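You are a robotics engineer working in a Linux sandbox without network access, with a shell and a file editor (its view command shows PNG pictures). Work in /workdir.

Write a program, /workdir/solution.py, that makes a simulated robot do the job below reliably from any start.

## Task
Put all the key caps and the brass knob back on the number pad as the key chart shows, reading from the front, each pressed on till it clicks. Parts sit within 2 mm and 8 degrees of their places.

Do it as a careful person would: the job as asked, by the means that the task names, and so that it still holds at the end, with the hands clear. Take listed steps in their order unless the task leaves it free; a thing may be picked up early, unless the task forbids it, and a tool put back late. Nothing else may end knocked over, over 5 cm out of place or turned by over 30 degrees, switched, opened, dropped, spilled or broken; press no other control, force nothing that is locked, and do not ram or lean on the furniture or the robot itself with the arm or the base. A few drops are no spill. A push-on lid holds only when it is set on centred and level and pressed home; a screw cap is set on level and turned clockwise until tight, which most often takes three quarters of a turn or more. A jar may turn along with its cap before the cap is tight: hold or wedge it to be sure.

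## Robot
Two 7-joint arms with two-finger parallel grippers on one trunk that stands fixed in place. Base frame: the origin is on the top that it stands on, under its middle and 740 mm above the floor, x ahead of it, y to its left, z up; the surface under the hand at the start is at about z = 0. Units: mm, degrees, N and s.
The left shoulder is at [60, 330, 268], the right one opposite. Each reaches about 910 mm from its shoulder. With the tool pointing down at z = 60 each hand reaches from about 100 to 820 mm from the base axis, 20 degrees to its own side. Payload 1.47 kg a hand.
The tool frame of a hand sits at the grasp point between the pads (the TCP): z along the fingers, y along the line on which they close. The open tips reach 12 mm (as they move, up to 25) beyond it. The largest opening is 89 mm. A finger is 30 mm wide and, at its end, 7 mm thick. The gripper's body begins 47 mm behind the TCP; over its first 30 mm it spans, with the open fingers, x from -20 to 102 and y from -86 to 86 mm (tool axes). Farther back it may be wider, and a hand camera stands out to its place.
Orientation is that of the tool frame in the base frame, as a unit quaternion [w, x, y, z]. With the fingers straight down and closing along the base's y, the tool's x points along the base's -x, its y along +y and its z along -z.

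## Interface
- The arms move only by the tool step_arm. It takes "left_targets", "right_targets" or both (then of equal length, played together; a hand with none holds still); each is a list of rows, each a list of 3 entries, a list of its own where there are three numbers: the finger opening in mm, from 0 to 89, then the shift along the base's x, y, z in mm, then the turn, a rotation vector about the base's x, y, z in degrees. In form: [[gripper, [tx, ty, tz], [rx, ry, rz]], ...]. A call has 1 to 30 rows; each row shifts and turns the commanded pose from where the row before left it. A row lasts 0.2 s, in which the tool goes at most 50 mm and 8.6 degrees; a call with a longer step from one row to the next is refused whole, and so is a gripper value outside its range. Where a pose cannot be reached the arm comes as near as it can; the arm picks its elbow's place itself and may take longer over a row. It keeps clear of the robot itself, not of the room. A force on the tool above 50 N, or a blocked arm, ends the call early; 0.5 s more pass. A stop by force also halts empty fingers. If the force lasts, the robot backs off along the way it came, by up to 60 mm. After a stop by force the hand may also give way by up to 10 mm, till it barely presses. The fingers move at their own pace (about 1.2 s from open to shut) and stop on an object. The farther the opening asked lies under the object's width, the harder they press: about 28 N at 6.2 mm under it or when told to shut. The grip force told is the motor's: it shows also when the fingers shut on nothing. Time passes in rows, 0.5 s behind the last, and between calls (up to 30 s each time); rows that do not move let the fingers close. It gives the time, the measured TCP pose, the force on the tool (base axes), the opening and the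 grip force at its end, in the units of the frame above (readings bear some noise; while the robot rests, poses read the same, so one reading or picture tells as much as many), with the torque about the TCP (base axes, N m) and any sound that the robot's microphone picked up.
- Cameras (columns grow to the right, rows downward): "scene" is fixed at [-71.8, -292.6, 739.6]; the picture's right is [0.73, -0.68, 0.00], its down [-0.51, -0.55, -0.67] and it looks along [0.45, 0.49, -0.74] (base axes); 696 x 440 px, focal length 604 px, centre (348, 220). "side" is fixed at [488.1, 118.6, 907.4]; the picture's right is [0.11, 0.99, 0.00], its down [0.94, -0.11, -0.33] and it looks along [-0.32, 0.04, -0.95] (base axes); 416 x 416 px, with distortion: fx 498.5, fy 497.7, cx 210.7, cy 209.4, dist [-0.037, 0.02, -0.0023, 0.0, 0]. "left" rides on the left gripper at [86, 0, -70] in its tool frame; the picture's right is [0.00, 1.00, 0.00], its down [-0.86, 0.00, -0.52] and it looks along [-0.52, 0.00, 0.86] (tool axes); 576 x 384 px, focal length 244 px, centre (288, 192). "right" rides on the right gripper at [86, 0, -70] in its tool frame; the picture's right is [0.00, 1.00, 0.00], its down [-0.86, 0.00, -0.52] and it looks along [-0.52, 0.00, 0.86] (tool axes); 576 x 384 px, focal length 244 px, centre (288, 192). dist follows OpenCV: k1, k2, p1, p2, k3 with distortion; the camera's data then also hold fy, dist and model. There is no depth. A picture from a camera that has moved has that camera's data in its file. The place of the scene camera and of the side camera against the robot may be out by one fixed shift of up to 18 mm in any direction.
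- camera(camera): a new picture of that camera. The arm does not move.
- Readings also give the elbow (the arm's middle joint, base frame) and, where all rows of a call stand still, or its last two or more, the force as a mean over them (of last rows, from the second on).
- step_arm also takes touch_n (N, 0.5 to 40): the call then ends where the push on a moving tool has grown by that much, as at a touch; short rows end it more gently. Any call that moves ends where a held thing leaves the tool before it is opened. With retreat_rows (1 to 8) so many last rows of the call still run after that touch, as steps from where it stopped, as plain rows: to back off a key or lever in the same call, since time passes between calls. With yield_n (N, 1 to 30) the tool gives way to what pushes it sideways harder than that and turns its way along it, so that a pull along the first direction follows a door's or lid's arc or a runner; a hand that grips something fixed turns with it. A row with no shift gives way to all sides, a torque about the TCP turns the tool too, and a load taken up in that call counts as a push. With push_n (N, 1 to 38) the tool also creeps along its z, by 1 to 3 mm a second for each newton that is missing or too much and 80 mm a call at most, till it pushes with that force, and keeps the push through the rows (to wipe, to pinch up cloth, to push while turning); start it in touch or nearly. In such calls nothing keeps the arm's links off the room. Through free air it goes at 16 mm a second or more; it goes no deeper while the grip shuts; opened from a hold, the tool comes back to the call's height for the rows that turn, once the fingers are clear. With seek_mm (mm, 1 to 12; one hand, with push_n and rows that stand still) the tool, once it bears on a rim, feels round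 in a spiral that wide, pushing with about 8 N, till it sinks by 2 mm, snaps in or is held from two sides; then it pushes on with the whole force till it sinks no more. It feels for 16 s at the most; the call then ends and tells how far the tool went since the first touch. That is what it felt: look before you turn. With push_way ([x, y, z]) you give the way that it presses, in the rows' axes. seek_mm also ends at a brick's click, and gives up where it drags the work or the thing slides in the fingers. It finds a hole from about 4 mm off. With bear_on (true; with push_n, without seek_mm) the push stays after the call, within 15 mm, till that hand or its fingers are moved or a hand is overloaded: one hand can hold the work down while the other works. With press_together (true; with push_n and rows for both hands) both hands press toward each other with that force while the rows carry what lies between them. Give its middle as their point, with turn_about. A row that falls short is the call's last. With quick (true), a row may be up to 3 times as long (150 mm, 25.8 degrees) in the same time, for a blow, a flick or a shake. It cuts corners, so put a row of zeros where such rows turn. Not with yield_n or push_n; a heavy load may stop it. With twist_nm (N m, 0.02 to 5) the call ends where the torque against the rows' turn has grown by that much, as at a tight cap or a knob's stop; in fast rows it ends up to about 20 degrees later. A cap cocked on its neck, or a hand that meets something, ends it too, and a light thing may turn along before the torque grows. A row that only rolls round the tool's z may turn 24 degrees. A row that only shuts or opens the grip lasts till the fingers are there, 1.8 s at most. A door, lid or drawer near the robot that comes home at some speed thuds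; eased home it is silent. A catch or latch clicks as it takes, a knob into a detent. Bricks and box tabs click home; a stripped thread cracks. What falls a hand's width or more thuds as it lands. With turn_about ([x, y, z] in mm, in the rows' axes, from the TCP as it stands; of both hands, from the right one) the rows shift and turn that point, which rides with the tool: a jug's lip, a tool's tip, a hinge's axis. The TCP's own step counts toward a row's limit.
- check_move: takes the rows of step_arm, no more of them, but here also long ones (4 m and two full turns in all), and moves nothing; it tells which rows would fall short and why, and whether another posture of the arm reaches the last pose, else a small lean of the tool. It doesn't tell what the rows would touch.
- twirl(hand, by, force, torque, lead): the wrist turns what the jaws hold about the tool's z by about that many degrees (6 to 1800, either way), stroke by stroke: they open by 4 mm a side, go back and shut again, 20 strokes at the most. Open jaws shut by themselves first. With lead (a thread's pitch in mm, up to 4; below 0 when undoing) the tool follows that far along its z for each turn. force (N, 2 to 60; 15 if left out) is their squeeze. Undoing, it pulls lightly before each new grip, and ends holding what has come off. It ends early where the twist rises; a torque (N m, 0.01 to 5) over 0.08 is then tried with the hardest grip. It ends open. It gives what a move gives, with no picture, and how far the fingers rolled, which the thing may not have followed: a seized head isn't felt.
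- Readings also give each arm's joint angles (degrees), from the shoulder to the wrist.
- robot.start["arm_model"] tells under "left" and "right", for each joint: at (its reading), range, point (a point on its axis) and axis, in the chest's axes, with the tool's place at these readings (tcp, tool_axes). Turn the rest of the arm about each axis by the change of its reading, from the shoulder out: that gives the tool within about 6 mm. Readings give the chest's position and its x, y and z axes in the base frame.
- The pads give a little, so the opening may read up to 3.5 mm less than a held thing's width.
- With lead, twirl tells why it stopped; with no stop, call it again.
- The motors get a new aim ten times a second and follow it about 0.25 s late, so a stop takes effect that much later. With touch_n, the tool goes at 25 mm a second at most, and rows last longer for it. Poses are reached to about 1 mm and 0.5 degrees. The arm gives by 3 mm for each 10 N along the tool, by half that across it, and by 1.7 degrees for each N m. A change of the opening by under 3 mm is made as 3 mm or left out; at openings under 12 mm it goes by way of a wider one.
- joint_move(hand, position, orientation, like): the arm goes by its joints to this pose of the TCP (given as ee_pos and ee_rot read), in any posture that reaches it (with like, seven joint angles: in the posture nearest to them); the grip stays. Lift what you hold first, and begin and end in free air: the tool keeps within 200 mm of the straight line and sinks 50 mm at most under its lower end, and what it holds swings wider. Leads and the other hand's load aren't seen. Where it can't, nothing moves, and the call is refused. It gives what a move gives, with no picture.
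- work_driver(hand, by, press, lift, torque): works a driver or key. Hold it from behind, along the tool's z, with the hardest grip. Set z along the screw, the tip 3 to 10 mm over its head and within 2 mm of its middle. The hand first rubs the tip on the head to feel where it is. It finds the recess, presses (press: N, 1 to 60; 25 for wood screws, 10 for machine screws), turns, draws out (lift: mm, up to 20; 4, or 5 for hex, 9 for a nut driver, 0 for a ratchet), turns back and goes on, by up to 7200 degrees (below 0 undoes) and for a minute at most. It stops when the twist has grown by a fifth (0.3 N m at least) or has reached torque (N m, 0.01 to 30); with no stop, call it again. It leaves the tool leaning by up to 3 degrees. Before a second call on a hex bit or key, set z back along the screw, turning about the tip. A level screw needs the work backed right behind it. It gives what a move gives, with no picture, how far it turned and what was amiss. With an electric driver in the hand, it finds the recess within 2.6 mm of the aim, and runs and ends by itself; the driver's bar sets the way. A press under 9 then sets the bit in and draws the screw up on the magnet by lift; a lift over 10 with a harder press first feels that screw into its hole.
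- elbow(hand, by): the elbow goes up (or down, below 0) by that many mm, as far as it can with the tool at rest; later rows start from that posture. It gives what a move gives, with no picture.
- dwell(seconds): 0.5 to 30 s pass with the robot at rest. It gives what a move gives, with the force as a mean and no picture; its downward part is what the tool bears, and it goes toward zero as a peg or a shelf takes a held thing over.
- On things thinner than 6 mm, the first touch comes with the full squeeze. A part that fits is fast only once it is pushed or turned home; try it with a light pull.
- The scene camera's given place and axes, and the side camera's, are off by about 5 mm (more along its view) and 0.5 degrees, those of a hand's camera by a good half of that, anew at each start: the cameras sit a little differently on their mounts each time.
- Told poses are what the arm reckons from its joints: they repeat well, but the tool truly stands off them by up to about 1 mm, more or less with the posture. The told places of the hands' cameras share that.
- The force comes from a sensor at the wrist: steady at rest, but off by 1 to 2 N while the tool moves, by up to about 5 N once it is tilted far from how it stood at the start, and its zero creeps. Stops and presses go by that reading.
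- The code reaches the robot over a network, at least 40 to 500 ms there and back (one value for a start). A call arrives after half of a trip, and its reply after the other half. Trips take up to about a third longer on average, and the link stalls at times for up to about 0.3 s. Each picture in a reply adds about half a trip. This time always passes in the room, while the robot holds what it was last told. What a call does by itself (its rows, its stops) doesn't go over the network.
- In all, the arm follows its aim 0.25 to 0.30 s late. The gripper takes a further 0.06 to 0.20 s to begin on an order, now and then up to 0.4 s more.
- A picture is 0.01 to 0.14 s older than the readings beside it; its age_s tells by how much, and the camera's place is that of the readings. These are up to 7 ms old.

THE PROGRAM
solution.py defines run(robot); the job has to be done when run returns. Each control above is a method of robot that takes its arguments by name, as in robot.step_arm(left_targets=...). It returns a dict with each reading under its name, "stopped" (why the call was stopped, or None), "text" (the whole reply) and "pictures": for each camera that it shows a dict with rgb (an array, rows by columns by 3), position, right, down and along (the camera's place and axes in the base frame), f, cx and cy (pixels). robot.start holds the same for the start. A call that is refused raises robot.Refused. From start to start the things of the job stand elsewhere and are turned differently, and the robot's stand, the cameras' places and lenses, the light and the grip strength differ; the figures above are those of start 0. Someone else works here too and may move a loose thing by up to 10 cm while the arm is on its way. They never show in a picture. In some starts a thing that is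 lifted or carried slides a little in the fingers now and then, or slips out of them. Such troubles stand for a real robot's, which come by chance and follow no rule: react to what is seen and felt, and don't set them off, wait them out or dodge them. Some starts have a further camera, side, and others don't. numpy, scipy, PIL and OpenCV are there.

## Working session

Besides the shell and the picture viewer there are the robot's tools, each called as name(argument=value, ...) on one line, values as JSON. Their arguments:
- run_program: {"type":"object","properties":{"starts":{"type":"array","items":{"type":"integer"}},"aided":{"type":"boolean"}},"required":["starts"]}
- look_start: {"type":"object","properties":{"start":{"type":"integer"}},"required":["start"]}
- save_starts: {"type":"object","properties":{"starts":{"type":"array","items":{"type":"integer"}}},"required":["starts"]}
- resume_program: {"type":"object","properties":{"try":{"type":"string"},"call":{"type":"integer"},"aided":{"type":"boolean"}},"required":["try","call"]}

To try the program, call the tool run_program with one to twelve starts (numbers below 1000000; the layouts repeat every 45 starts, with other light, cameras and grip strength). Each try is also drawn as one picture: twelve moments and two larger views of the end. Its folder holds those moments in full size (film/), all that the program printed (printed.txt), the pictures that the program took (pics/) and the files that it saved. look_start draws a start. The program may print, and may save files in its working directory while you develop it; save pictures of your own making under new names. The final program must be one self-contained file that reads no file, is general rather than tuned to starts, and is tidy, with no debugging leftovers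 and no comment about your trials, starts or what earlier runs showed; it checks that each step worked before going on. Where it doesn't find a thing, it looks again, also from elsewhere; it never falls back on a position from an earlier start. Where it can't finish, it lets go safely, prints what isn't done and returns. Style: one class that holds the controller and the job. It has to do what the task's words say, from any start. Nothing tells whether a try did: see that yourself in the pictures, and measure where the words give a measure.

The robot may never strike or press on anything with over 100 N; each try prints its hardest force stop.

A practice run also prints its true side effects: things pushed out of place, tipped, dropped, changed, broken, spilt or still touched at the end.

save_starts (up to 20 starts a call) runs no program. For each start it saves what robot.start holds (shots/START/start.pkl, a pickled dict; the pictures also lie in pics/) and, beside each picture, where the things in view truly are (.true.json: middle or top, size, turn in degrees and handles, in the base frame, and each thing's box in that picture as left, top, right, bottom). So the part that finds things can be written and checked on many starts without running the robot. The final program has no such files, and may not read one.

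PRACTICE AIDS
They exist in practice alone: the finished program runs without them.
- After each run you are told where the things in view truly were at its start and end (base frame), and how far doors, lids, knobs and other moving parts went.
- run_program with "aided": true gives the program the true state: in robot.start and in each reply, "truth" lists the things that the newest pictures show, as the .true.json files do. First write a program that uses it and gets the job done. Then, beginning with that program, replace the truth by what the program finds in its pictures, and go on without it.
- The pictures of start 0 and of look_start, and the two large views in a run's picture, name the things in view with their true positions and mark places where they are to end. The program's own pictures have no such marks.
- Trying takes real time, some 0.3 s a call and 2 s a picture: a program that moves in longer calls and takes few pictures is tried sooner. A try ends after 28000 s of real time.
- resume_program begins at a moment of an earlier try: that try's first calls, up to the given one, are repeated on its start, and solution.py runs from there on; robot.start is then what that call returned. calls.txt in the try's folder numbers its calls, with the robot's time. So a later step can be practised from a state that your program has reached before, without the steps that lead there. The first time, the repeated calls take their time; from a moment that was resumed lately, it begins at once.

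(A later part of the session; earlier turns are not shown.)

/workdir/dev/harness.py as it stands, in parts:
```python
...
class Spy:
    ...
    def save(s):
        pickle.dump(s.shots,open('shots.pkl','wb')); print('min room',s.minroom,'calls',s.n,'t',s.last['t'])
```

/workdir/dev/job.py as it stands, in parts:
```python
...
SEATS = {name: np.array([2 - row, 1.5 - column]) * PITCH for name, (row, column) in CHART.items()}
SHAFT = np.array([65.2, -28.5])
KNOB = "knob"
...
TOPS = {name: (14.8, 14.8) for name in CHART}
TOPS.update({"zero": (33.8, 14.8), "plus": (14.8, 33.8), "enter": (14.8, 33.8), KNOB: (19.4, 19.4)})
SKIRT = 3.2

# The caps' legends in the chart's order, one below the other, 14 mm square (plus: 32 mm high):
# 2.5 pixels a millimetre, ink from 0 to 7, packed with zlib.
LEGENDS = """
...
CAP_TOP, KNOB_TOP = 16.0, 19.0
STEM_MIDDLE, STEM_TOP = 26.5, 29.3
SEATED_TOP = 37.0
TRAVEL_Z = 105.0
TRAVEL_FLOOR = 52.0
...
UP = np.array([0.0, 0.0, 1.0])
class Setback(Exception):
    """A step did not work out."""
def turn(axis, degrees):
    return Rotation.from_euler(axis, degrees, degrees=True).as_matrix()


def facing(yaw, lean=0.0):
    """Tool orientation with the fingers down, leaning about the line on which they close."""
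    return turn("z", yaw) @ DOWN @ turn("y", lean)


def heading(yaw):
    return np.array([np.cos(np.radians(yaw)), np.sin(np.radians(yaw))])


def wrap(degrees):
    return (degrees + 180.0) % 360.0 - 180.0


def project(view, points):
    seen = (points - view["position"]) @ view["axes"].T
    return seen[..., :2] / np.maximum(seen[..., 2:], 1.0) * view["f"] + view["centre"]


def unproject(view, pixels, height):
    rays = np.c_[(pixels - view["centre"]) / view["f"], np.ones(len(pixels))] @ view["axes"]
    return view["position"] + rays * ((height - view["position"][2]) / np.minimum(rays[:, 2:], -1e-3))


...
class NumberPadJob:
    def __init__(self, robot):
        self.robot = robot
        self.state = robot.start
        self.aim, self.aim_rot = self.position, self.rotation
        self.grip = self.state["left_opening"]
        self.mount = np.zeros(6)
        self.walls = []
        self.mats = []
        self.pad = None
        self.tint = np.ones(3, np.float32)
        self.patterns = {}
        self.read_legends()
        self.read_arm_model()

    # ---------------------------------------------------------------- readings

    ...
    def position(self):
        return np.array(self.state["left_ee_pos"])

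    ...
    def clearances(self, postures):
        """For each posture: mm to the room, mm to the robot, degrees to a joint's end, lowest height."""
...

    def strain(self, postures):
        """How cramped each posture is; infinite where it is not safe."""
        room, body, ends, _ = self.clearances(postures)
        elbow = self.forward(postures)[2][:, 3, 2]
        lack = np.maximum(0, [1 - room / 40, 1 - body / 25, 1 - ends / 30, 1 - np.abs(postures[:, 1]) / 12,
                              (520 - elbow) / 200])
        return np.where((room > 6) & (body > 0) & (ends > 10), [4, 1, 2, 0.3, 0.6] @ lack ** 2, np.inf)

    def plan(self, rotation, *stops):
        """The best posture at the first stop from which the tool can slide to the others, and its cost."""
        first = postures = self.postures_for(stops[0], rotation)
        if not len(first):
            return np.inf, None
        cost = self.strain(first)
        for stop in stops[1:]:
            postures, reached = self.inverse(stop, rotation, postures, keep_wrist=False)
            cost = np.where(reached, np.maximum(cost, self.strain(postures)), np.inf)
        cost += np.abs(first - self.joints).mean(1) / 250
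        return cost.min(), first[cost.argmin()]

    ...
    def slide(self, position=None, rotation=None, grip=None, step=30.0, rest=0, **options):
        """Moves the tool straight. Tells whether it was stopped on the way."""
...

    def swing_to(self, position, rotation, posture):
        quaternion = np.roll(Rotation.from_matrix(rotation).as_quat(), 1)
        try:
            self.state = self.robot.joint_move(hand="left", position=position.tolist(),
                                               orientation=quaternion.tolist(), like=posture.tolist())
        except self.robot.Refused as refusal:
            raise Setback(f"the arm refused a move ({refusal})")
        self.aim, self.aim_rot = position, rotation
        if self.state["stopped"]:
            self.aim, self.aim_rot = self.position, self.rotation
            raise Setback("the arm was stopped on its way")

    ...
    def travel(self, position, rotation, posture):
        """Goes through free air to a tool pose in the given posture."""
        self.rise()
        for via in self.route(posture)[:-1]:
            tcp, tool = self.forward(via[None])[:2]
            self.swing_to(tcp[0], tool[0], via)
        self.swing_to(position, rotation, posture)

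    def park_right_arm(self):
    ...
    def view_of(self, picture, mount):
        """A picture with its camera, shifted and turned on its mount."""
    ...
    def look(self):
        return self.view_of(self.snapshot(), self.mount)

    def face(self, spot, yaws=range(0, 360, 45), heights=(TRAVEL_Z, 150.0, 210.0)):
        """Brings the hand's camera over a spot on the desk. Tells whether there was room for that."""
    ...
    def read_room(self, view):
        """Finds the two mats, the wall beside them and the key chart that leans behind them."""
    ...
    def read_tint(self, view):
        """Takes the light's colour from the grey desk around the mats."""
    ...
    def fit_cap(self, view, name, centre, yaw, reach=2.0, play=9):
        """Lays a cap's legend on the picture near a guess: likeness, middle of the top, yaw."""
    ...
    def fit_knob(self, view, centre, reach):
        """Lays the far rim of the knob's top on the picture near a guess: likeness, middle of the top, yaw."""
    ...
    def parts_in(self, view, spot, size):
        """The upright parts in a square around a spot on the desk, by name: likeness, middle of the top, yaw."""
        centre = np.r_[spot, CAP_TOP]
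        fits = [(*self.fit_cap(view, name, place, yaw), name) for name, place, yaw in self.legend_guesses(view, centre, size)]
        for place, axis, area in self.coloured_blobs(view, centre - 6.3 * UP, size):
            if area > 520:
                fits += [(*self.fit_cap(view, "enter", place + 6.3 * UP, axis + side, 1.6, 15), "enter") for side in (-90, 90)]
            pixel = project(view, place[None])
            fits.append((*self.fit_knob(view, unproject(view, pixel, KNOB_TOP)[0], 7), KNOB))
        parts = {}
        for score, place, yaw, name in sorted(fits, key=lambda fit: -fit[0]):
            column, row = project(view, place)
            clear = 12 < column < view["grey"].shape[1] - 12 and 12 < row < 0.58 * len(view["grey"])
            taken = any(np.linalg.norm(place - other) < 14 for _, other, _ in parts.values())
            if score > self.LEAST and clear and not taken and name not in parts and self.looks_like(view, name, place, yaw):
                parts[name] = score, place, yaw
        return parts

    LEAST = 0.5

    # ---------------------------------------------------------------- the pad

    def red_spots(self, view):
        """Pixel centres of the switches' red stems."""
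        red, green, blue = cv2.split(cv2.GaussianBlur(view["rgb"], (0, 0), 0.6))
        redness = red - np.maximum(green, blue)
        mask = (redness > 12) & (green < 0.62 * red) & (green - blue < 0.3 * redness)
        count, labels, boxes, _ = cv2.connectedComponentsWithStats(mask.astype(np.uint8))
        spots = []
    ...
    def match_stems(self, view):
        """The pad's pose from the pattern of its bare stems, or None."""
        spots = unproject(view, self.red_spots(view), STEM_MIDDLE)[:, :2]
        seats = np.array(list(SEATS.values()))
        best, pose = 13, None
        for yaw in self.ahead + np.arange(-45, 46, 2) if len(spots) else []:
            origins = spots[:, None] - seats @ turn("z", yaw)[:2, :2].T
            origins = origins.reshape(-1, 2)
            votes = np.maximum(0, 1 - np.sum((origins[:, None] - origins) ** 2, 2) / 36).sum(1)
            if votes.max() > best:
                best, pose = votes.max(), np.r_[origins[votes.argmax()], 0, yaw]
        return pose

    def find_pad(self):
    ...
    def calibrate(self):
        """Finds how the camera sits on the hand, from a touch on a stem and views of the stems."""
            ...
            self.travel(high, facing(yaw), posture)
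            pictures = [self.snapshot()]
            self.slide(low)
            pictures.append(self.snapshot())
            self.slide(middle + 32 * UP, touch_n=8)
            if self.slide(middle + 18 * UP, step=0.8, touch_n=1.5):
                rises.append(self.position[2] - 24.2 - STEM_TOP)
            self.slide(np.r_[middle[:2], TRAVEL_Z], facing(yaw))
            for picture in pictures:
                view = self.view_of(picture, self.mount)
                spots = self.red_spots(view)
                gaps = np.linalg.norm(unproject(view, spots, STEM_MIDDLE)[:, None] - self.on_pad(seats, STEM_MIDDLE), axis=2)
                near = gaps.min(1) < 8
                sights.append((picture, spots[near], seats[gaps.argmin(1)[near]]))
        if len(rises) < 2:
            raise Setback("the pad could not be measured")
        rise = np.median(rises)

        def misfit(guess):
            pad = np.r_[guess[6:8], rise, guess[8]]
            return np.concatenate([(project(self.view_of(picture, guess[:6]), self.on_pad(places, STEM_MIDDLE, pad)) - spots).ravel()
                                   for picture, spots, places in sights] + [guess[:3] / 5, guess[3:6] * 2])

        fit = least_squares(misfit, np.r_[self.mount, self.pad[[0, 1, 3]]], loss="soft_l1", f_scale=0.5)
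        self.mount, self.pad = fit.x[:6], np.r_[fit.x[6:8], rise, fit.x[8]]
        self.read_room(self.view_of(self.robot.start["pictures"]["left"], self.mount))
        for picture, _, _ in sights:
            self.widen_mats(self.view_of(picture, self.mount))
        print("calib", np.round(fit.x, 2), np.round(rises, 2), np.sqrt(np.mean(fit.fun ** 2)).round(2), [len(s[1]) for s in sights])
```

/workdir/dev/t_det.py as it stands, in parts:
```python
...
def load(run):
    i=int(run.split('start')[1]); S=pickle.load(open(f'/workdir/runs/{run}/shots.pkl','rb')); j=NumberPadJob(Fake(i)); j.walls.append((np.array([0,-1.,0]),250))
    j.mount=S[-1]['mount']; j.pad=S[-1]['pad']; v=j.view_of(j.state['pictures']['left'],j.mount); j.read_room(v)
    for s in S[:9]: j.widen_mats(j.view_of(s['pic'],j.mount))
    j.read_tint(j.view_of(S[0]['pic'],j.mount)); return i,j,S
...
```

View /workdir/dev/a.png

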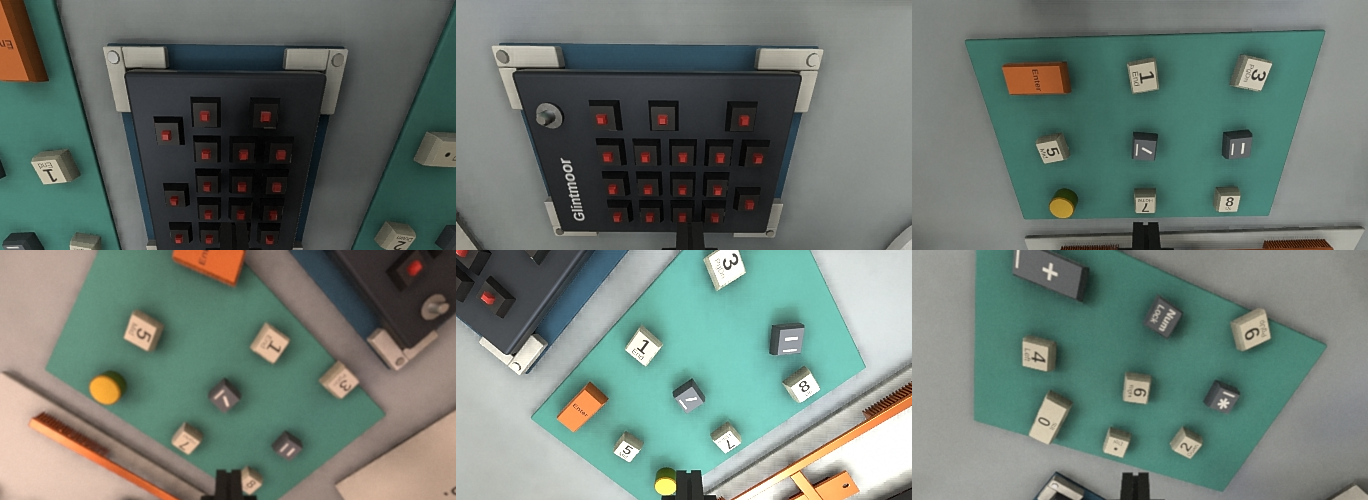

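```bash
cd /workdir/dev; python - <<'E'
s=open('job.py').read()
# association per picture
a=s.index("            for picture in pictures:\n                view = self.view_of(picture, self.mount)"); b=s.index("        if len(rises) < 2:")
s=s[:a]+'''            for picture in pictures:
                view = self.view_of(picture, self.mount)
                spots, pad = self.red_spots(view), self.match_stems(view)
                if pad is not None:
                    stems = self.on_pad(seats, STEM_MIDDLE, pad)
                    gaps = np.linalg.norm(unproject(view, spots, STEM_MIDDLE)[:, None] - stems, axis=2)
                    near = gaps.min(1) < 6
                    sights.append((picture, spots[near], seats[gaps.argmin(1)[near]]))
'''+s[b:]
s=s.replace("if len(rises) < 2:","if len(rises) < 2 or len(sights) < 3:")
s=s.replace("best, pose = 13, None","best, pose = 11, None")
s=s.replace('''        self.read_room(self.view_of(self.robot.start["pictures"]["left"], self.mount))
''','''        self.read_room(self.view_of(self.robot.start["pictures"]["left"], self.mount))
''')
s=s.replace('''        print("calib",''','''        self.read_tint(self.view_of(sights[0][0], self.mount))
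        print("calib",''')
s=s.replace('''            if score > self.LEAST and clear and''','''            if score > LIKENESS.get(name, 0.87) and clear and''').replace('''
    LEAST = 0.5
''','')
s=s.replace('''SKIRT = 3.2
''','''SKIRT = 3.2
# Least likeness to its pattern at which a part counts as seen, where it is not that of the digits.
LIKENESS = {"enter": 0.62, KNOB: 0.85}
''')
s=s.replace('''        self.patterns = {}
''','''        self.patterns = {}
        self.loose = {}
        self.seated = set()
        self.free_spots = []
''')
s=s.replace('''    def strain(self, postures):
        """How cramped each posture is; infinite where it is not safe."""
        room, body, ends, _ = self.clearances(postures)
''','''    def strain(self, postures, slack):
        """How cramped each posture is, with so many mm more kept from the room; infinite where it is not safe."""
        room, body, ends, _ = self.clearances(postures)
        room = room - slack
''')
s=s.replace("def plan(self, rotation, *stops):","def plan(self, rotation, *stops, slack=0.0):").replace("self.strain(first)","self.strain(first, slack)").replace("self.strain(postures))","self.strain(postures, slack))")
s=s.replace('''def wrap(degrees):''','''def yaw_of(rotation):
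    """The yaw for which facing() closes the fingers along the same line as this orientation."""
    return np.degrees(np.arctan2(-rotation[0, 1], rotation[1, 1]))


def tip_reach(opening):
    """How far the fingertips stand beyond the TCP."""
    return 55 * np.sqrt(1 - ((opening - 18) / 110) ** 2) - 30


def wrap(degrees):''')
s=s.replace('''    def swing_to(self''','''    def settle(self, position, tolerance=0.25):
        """Nudges the tool till it reads at the position; the joints stick a little."""
        self.slide(position, step=1.0)
        for _ in range(4):
            miss = position - self.position
            if np.abs(miss).max() < tolerance:
                break
            self.slide(self.aim + 0.7 * miss)

    def swing_to(self''')
s+='''
    def measure_pad(self, view):
        """The pad's pose as this picture shows it, from the bare stems and the seated caps' legends."""
        sights = []
        spots = self.red_spots(view)
        for name, seat in SEATS.items():
            height = SEATED_TOP if name in self.seated else STEM_MIDDLE
            expected = self.on_pad(seat, height)
            column, row = project(view, expected)
            if not 22 < row < 185:
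                continue
            if name in self.seated:
                score, place, _ = self.fit_cap(view, name, expected, self.pad[3] - 90, 3.0, 0)
                if score > LIKENESS.get(name, 0.87):
                    sights.append((seat, height, project(view, place), 1.0))
            elif len(spots):
                gaps = np.linalg.norm(unproject(view, spots, expected[2]) - expected, axis=1)
                shaded = any(np.linalg.norm(SEATS[other] - seat) < 31 for other in self.seated)
                if gaps.min() < 4:
                    sights.append((seat, height, spots[gaps.argmin()], 0.5 if shaded else 1.0))
        if len(sights) < 6:
            raise Setback("the pad is not seen where it was")
        seats, heights, pixels, weights = (np.array(part) for part in zip(*sights))

        def misfit(pad):
            misses = (project(view, self.on_pad(seats, heights, pad)) - pixels) * weights[:, None]
            return np.r_[misses.ravel(), (pad[2] - self.pad[2]) * 0.5]

        fit = least_squares(misfit, self.pad, loss="soft_l1", f_scale=0.4)
        print("   pad", len(sights), np.round(fit.x - self.pad, 2), np.sqrt(np.mean(fit.fun ** 2)).round(2))
        return fit.x

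    # ---------------------------------------------------------------- searching

    def note_parts(self, view, spot, size):
        """Takes note of the loose parts that the picture shows around a spot."""
        found = self.parts_in(view, spot, size)
        for name, (score, place, yaw) in found.items():
            on_pad = (np.abs((place - self.pad[:3]) @ turn("z", self.pad[3]))[:2] < (80, 55)).all()
            if name in self.seated or on_pad:
                continue
            rivals = [other for other, (_, there, _) in self.loose.items() if np.linalg.norm(there - place) < 14]
            if size < 100 or all(self.loose[other][0] < score for other in rivals + [name] if other in self.loose):
                for other in rivals:
                    del self.loose[other]
                self.loose[name] = score, place, yaw
        return found

    def search(self, names, near=None):
        """Looks over the mats and then around them, or around a spot, till the named parts are seen."""
        grid = self.pad[:2] + np.mgrid[-240:241:12, -380:381:12].reshape(2, -1).T
        points = np.c_[grid, np.full(len(grid), CAP_TOP)]
        inside = np.array([max(cv2.pointPolygonTest(mat, tuple(point), True) for mat in self.mats) for point in grid])
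        worth = np.where(inside > -8, 1.0, 0.05 * (inside > -115))
        if near is not None:
            worth += 2.0 * (np.linalg.norm(grid - near[:2], axis=1) < 110)
        for normal, offset in self.walls:
            worth[points @ normal > offset + 5] = 0
        worth[np.linalg.norm(grid - self.pivots[0, :2], axis=1) < 75] = 0
        neighbours = np.linalg.norm(grid[:, None] - grid, axis=2) < 70
        while worth.max() > 0 and not all(name in self.loose for name in names):
            spot = grid[(neighbours @ worth).argmax()]
            if not self.face(spot):
                worth[np.linalg.norm(grid - spot, axis=1) < 71] = 0
                continue
            view = self.look()
            self.note_parts(view, spot, 250)
            column, row = project(view, points).T
            away = np.linalg.norm(grid - spot, axis=1)
            worth[(np.abs(column - 288) < 250) & (row > 35) & (row < 200) & (away < 110) | (away < 40)] = 0

    # ---------------------------------------------------------------- handling a part

    def grip_width(self, name, quarter):
        return TOPS[name][1 - quarter % 2]

    def fingers_are_free(self, name, yaw, opening, offset):
        """Whether the open fingers, and the shut ones over the part, stand clear of the other loose parts."""
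        place = self.loose[name][1][:2] + offset * heading(yaw)
        fingers = [(tuple(place + side * (opening / 2 + 3) * heading(yaw + 90)), (33, 11), yaw) for side in (-1, 1)]
        for other, (_, there, angle) in self.loose.items():
            top = tuple(there[:2]), tuple(np.add(TOPS[other], 1)), angle
            if other != name and any(cv2.rotatedRectangleIntersection(finger, top)[0] for finger in fingers):
                return False
        return True

    def seat_of(self, name):
        return SHAFT if name == KNOB else SEATS[name]

    def pad_stops(self, name, yaw):
        """Where the tool goes at the pad: to arrive, to look, and down at the part's seat."""
        outlook = self.on_pad((0, 0), 0)[:2] + 35 * heading(yaw)
        return np.r_[outlook, TRAVEL_Z], np.r_[outlook, 80], self.on_pad(self.seat_of(name), SEATED_TOP + 25)

    def choose_grip(self, name):
        """The easiest upright grip with which the part can be taken and set on: cost, quarter turns, offset."""
        _, place, yaw = self.loose[name]
        options = [(np.inf, 0, 0)]
        for quarter in range(4):
            width = self.grip_width(name, quarter)
            pick_yaw, seat_yaw = yaw + 90 * quarter, self.pad[3] - 90 + 90 * quarter
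            offset = next((by for by in (0, -6, 6) if self.fingers_are_free(name, pick_yaw, width + 10, by)), None)
            if offset is None or name == KNOB and quarter % 2 == 0:
                continue
            low = place + np.r_[offset * heading(pick_yaw), 22]
            slack = max(0, width - 16) / 2
            cost = self.plan(facing(pick_yaw), np.r_[low[:2], TRAVEL_Z], low, slack=slack)[0]
            cost += self.plan(facing(seat_yaw), *self.pad_stops(name, seat_yaw), slack=slack)[0]
            options.append((cost + abs(offset) / 6 + slack / 20, quarter, offset))
        return min(options)

    def sight_again(self, name):
        """From close above: where the part lies now. Forgets it if it is gone."""
        _, place, _ = self.loose.pop(name)
        self.note_parts(self.look(), place[:2], 70)
        if name not in self.loose:
            self.lost_near = place
            raise Setback("it is no longer where it was seen")
        return self.loose[name]

    def pick(self, name, quarter, offset):
        """Takes the part by the top of its sides. Gives how far the top lies beyond the TCP."""
        _, place, yaw = self.loose[name]
        width, pick_yaw = self.grip_width(name, quarter), yaw + 90 * quarter
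        above = np.r_[place[:2] + offset * heading(pick_yaw), TRAVEL_Z]
        low = np.r_[above[:2], place[2] + 22]
        self.travel(above, facing(pick_yaw), self.plan(facing(pick_yaw), above, low)[1])
        self.slide(np.r_[above[:2], 66], grip=0)
        _, now, angle = self.sight_again(name)
        if np.linalg.norm(now - place) > 8 or abs(wrap(angle - yaw)) > 15:
            raise Setback("it has been moved")
        pick_yaw = angle + 90 * quarter
        over = now + np.r_[offset * heading(pick_yaw), tip_reach(0)]
        if self.slide(over + 4 * UP, facing(pick_yaw), touch_n=6):
            raise Setback("something stands in the way")
        if not self.slide(over - 7 * UP, step=0.7, touch_n=1.5):
            raise Setback("its top was not felt")
        top = self.position[2] - tip_reach(0)
        self.slide(np.r_[over[:2], top + tip_reach(0) + 3])
        self.slide(grip=width + 10, rest=1)
        self.settle(np.r_[over[:2], top + tip_reach(width) - GRIP_DEPTH])
        self.slide(grip=width - 7, rest=2)
        beyond = self.position[2] - top
        print("   top", round(top, 2), "depth", round(tip_reach(width) - beyond, 2), "opening", self.state["left_opening"])
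        self.slide(np.r_[self.aim[:2], TRAVEL_Z])
        if abs(self.state["left_opening"] - width - 0.6) > 2.5:
            raise Setback("it did not come up in the fingers")
        del self.loose[name]
        self.free_spots.append(now[:2])
        return beyond

    def held_place(self, view, name, quarter, offset, beyond):
        """Where the held part's top is, in the tool's axes."""
        expected = self.position + self.rotation @ (offset, 0, beyond)
        if name == KNOB:
            score, place, _ = self.fit_knob(view, expected, 4)
        else:
            score, place, yaw = self.fit_cap(view, name, expected, yaw_of(self.rotation) - 90 * quarter, 4)
            print("   yaw in hand", round(wrap(yaw - yaw_of(self.rotation) + 90 * quarter), 1), end="")
        held = (place - self.position) @ self.rotation
        print("   held", round(score, 2), np.round(held, 2), self.state["left_opening"])
        return held

    def set_on(self, name, quarter, offset, beyond):
        yaw = self.pad[3] - 90 + 90 * quarter
        stops = self.pad_stops(name, yaw)
        self.travel(stops[0], facing(yaw), self.plan(facing(yaw), *stops)[1])
        self.slide(stops[1])
        view = self.look()
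        pad = self.measure_pad(view)
        held = self.held_place(view, name, quarter, offset, beyond)
        rotation = facing(pad[3] - 90 + 90 * quarter)
        height = 15 if name == KNOB else 12
        landing = self.on_pad(self.seat_of(name), STEM_TOP + height, pad) - rotation @ held
        self.slide(np.r_[landing[:2], 80], rotation)
        self.slide(landing + 5 * UP, touch_n=4)
        self.settle(landing + 1.2 * UP, 0.3)
        touched = self.slide(self.aim - 8 * UP, step=0.6, touch_n=2)
        print("   sunk", round(landing[2] - self.position[2], 2), touched, np.round(self.position - landing, 2), self.state["left_wrist_force"])
        self.slide(grip=self.grip_width(name, quarter) + 8, rest=2)
        self.slide(np.r_[landing[:2], 75])
        self.slide(grip=0, rest=1)
        view = self.look()
        top = self.on_pad(self.seat_of(name), SEATED_TOP + 1.1, pad)
        fit = self.fit_knob(view, top, 4) if name == KNOB else self.fit_cap(view, name, top, pad[3] - 90, 4)
        print("   lies", round(fit[0], 2), np.round((fit[1] - top) @ rotation, 2), round(wrap(fit[2] - pad[3] + 90), 1))
        self.slide(top + (tip_reach(0) + 8) * UP, touch_n=4)
        self.slide(top + (tip_reach(0) - 8) * UP, step=0.8, touch_n=2)
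        first = self.position[2] - tip_reach(0) - pad[2]
        for force in (16, 26, 36):
            self.slide(rest=6, push_n=force)
            clicked = "snap" in self.state["text"]
            print("   press", force, round(first, 2), round(self.position[2] - tip_reach(0) - pad[2], 2), clicked, self.state["left_wrist_force"])
            if clicked:
                break
        self.aim = self.position
        self.slide(np.r_[self.aim[:2], TRAVEL_Z])
        self.seated.add(name)
'''
s=s.replace("TRAVEL_Z = 105.0","GRIP_DEPTH = 2.8\nTRAVEL_Z = 105.0")
open('job.py','w').write(s)
E
cat > ../solution.py <<'E'
import sys
sys.path.insert(0,'/workdir/dev')
from job import *
from harness import Spy
def run(robot):
    spy=Spy(robot); j=spy.job=NumberPadJob(spy)
    try:
        j.park_right_arm(); j.slide(grip=0,rest=2)
        j.read_room(j.view_of(robot.start['pictures']['left'],j.mount))
        j.find_pad(); spy.tag='cal'; j.calibrate()
        spy.tag='survey'; j.search(list(TOPS)); print(len(j.loose),len(spy.shots))
        for name in ['five','eight','two','four','six','enter','zero','minus','knob']:
            cost,quarter,offset=j.choose_grip(name); print(name,round(cost,2),quarter,offset,'call',spy.n)
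            if cost>6: continue
            spy.tag='pick '+name; beyond=j.pick(name,quarter,offset)
            spy.tag='set '+name; j.set_on(name,quarter,offset,beyond)
        j.face(j.pad[:2]); j.look()
    finally: spy.save()
E
```

```text
(no output)
```

run_program(starts=[30], aided=true)

```text
start 30: the program crashed; ended at 90 s after 43 calls; force stops 0; side effects: none; picture: runs/012_start30/film.png
truly, at the start (base frame, mm): brass knob middle [254.0, -52.0, 12.0], turned 86.0 degrees; lock key cap middle [351.0, 340.0, 10.0], turned -115.0 degrees; divide key cap middle [323.0, -11.0, 10.0], turned -100.0 degrees; times key cap middle [404.0, 279.0, 10.0], turned -105.0 degrees; minus key cap middle [389.0, -16.0, 10.0], turned -89.0 degrees; seven key cap middle [319.0, -57.0, 10.0], turned 176.0 degrees; eight key cap middle [385.0, -62.0, 10.0], turned -4.0 degrees; nine key cap middle [434.0, 332.0, 10.0], turned -63.0 degrees; plus key cap middle [288.0, 357.0, 10.0], turned -105.0 degrees; four key cap middle [276.0, 313.0, 10.0], turned -99.0 degrees; five key cap middle [257.0, -6.0, 10.0], turned -84.0 degrees; six key cap middle [340.0, 296.0, 10.0], turned -93.0 degrees; one key cap middle [326.0, 35.0, 10.0], turned -86.0 degrees; two key cap middle [392.0, 234.0, 10.0], turned -113.0 degrees; three key cap middle [406.0, 37.0, 10.0], turned 93.0 degrees; enter key cap middle [260.0, 40.0, 10.0], turned -94.0 degrees
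truly, at the end (base frame, mm): brass knob middle [254.0, -52.0, 12.0], turned 86.0 degrees; lock key cap middle [351.0, 340.0, 10.0], turned -115.0 degrees; divide key cap middle [323.0, -11.0, 10.0], turned -100.0 degrees; times key cap middle [404.0, 279.0, 10.0], turned -105.0 degrees; minus key cap middle [389.0, -16.0, 10.0], turned -89.0 degrees; seven key cap middle [319.0, -57.0, 10.0], turned 176.0 degrees; eight key cap middle [385.0, -62.0, 10.0], turned -4.0 degrees; nine key cap middle [434.0, 332.0, 10.0], turned -63.0 degrees; plus key cap middle [288.0, 357.0, 10.0], turned -105.0 degrees; four key cap middle [276.0, 313.0, 10.0], turned -99.0 degrees; five key cap middle [257.0, -6.0, 10.0], turned -84.0 degrees; six key cap middle [340.0, 296.0, 10.0], turned -93.0 degrees; one key cap middle [326.0, 35.0, 10.0], turned -86.0 degrees; two key cap middle [392.0, 234.0, 10.0], turned -113.0 degrees; three key cap middle [406.0, 37.0, 10.0], turned 93.0 degrees; enter key cap middle [260.0, 40.0, 10.0], turned -94.0 degrees
calib [ -0.85  -1.97  -4.88   0.02   0.07  -0.04 319.77 132.74  -4.33] [1.  0.9 0.2 0. ] 0.38 [17, 16, 17, 17, 17, 17, 17, 17]
18 13
five 0.22 0 0 call 40
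min room 55 calls 43 t 89.4
Traceback (most recent call last):
  File "solution.py", line 15, in run
    spy.tag='pick '+name; beyond=j.pick(name,quarter,offset)
                                 ~~~~~~^^^^^^^^^^^^^^^^^^^^^
  File "/workdir/dev/job.py", line 813, in pick
    _, now, angle = self.sight_again(name)
                    ~~~~~~~~~~~~~~~~^^^^^^
  File "/workdir/dev/job.py", line 802, in sight_again
    raise Setback("it is no longer where it was seen")
job.Setback: it is no longer where it was seen
```

```bash
cd /workdir; python - <<'E'
import pickle,cv2,numpy as np
S=pickle.load(open('runs/012_start30/shots.pkl','rb'))
cv2.imwrite('dev/a.png',S[-1]['pic']['rgb'][100:300,150:430,::-1])
E
sed -i 's/self.slide(np.r_\[above\[:2\], 66\], grip=0)/self.slide(np.r_[above[:2], 86], grip=0)/' dev/job.py
```

```text
(no output)
```

View /workdir/dev/a.png

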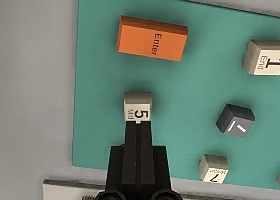

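run_program(starts=[30], aided=true)

```text
start 30: the program crashed; ended at 466 s after 294 calls; force stops 0; side effects: none; picture: runs/013_start30/film.png
truly, at the start (base frame, mm): brass knob middle [254.0, -52.0, 12.0], turned 86.0 degrees; lock key cap middle [351.0, 340.0, 10.0], turned -115.0 degrees; divide key cap middle [323.0, -11.0, 10.0], turned -100.0 degrees; times key cap middle [404.0, 279.0, 10.0], turned -105.0 degrees; minus key cap middle [389.0, -16.0, 10.0], turned -89.0 degrees; seven key cap middle [319.0, -57.0, 10.0], turned 176.0 degrees; eight key cap middle [385.0, -62.0, 10.0], turned -4.0 degrees; nine key cap middle [434.0, 332.0, 10.0], turned -63.0 degrees; plus key cap middle [288.0, 357.0, 10.0], turned -105.0 degrees; four key cap middle [276.0, 313.0, 10.0], turned -99.0 degrees; five key cap middle [257.0, -6.0, 10.0], turned -84.0 degrees; six key cap middle [340.0, 296.0, 10.0], turned -93.0 degrees; one key cap middle [326.0, 35.0, 10.0], turned -86.0 degrees; two key cap middle [392.0, 234.0, 10.0], turned -113.0 degrees; three key cap middle [406.0, 37.0, 10.0], turned 93.0 degrees; enter key cap middle [260.0, 40.0, 10.0], turned -94.0 degrees
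truly, at the end (base frame, mm): brass knob middle [254.0, -52.0, 12.0], turned 84.0 degrees; lock key cap middle [351.0, 340.0, 10.0], turned -115.0 degrees; divide key cap middle [323.0, -11.0, 10.0], turned -100.0 degrees; times key cap middle [404.0, 279.0, 10.0], turned -105.0 degrees; minus key cap middle [357.0, 102.0, 31.0], turned -94.0 degrees; seven key cap middle [319.0, -57.0, 10.0], turned 176.0 degrees; eight key cap middle [341.0, 141.0, 31.0], turned -94.0 degrees; nine key cap middle [434.0, 332.0, 10.0], turned -63.0 degrees; plus key cap middle [288.0, 357.0, 10.0], turned -105.0 degrees; four key cap middle [323.0, 161.0, 32.0], turned -94.0 degrees; five key cap middle [322.0, 143.0, 31.0], turned -94.0 degrees; six key cap middle [320.0, 124.0, 31.0], turned -94.0 degrees; one key cap middle [326.0, 35.0, 10.0], turned -86.0 degrees; two key cap middle [303.0, 144.0, 31.0], turned -95.0 degrees; three key cap middle [406.0, 37.0, 10.0], turned 93.0 degrees; enter key cap middle [290.0, 107.0, 31.0], turned -94.0 degrees
 call 102
   top 16.44 depth 2.62 opening 15.3
   pad 14 [ 0.77 -0.73 -0.14  0.01] 0.21
   yaw in hand -1.0   held 0.82 [-0.29 -0.19 22.36] 15.3
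   sunk 1.87 True [-0.08  0.11 -1.87] [1.1, 0.2, 0.6]
   lies 0.4 [0.03 0.66 0.  ] 9.0
   press 16 37.73 36.33 True [-5.4, 2.6, 15.7]
four 0.64 2 0 call 133
   top 16.44 depth 3.42 opening 15.9
   pad 12 [ 0.53 -0.93 -0.13 -0.09] 0.15
   yaw in hand -0.3   held 0.88 [-0.1   0.39 21.56] 15.9
   sunk 0.17 True [-0.2  -0.13 -0.17] [1.2, 0.5, 0.1]
   lies 0.34 [1.54 3.81 0.  ] 9.0
   press 16 38.63 38.23 False [-2.3, 2.1, 17.0]
   press 26 38.63 38.13 False [-4.5, 3.4, 28.0]
   press 36 38.63 38.03 False [-6.3, 3.9, 36.2]
six 0.07 2 0 call 164
   top 16.54 depth 3.02 opening 15.6
   pad 12 [ 0.86 -1.15 -0.04 -0.03] 0.14
   yaw in hand -2.2   held 0.9 [ 0.52 -0.16 21.96] 15.6
   sunk 0.77 True [-0.09 -0.49 -0.77] [1.4, -0.1, 0.4]
   lies 0.47 [-0.26  2.16  0.  ] -0.2
   press 16 38.63 37.03 True [-0.4, 1.4, 15.5]
enter 0.16 1 0 call 193
   top 16.74 depth 2.52 opening 15.3
   pad 10 [ 0.83 -0.59  0.15 -0.11] 0.22
   yaw in hand 2.7   held 0.42 [ 0.95  0.59 22.46] 15.3
   sunk 3.15 True [-0.3   0.11 -3.15] [1.0, 0.4, -0.2]
   lies 0.32 [ 3.13 -0.56  0.  ] 3.5
   press 16 38.24 37.14 True [-2.4, 2.8, 16.8]
zero 0.16 2 0 call 220
   top 16.34 depth 2.82 opening 15.6
   pad 12 [ 0.99 -1.02 -0.16 -0.03] 0.13
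   yaw in hand -0.3   held 0.57 [ 0.21 -0.14 22.16] 15.3
   sunk 1.05 True [-0.11 -0.01 -1.05] [0.7, 0.5, 0.3]
   lies 0.36 [0.16 4.02 0.  ] 9.0
   press 16 38.55 37.25 True [-0.8, 2.4, 17.7]
minus 0.3 2 0 call 249
   top 17.54 depth 2.62 opening 15.3
   pad 12 [ 0.87 -0.83 -0.21 -0.01] 0.14
   yaw in hand 0.2   held 0.93 [ 0.3   0.22 22.36] 15.3
   sunk 2.8 True [ 0.1   0.03 -2.8 ] [0.9, 0.4, 0.2]
   lies 0.27 [-3.97 -0.55  0.  ] -5.7
   press 16 38.7 37.4 True [-2.7, 2.0, 14.9]
knob 0.34 1 0 call 281
   top 20.44 depth 0.24 opening 12.3
min room 30 calls 294 t 466.2
Traceback (most recent call last):
  File "solution.py", line 15, in run
    spy.tag='pick '+name; beyond=j.pick(name,quarter,offset)
                                 ~~~~~~^^^^^^^^^^^^^^^^^^^^^
  File "/workdir/dev/job.py", line 831, in pick
    raise Setback("it did not come up in the fingers")
job.Setback: it did not come up in the fingers
```

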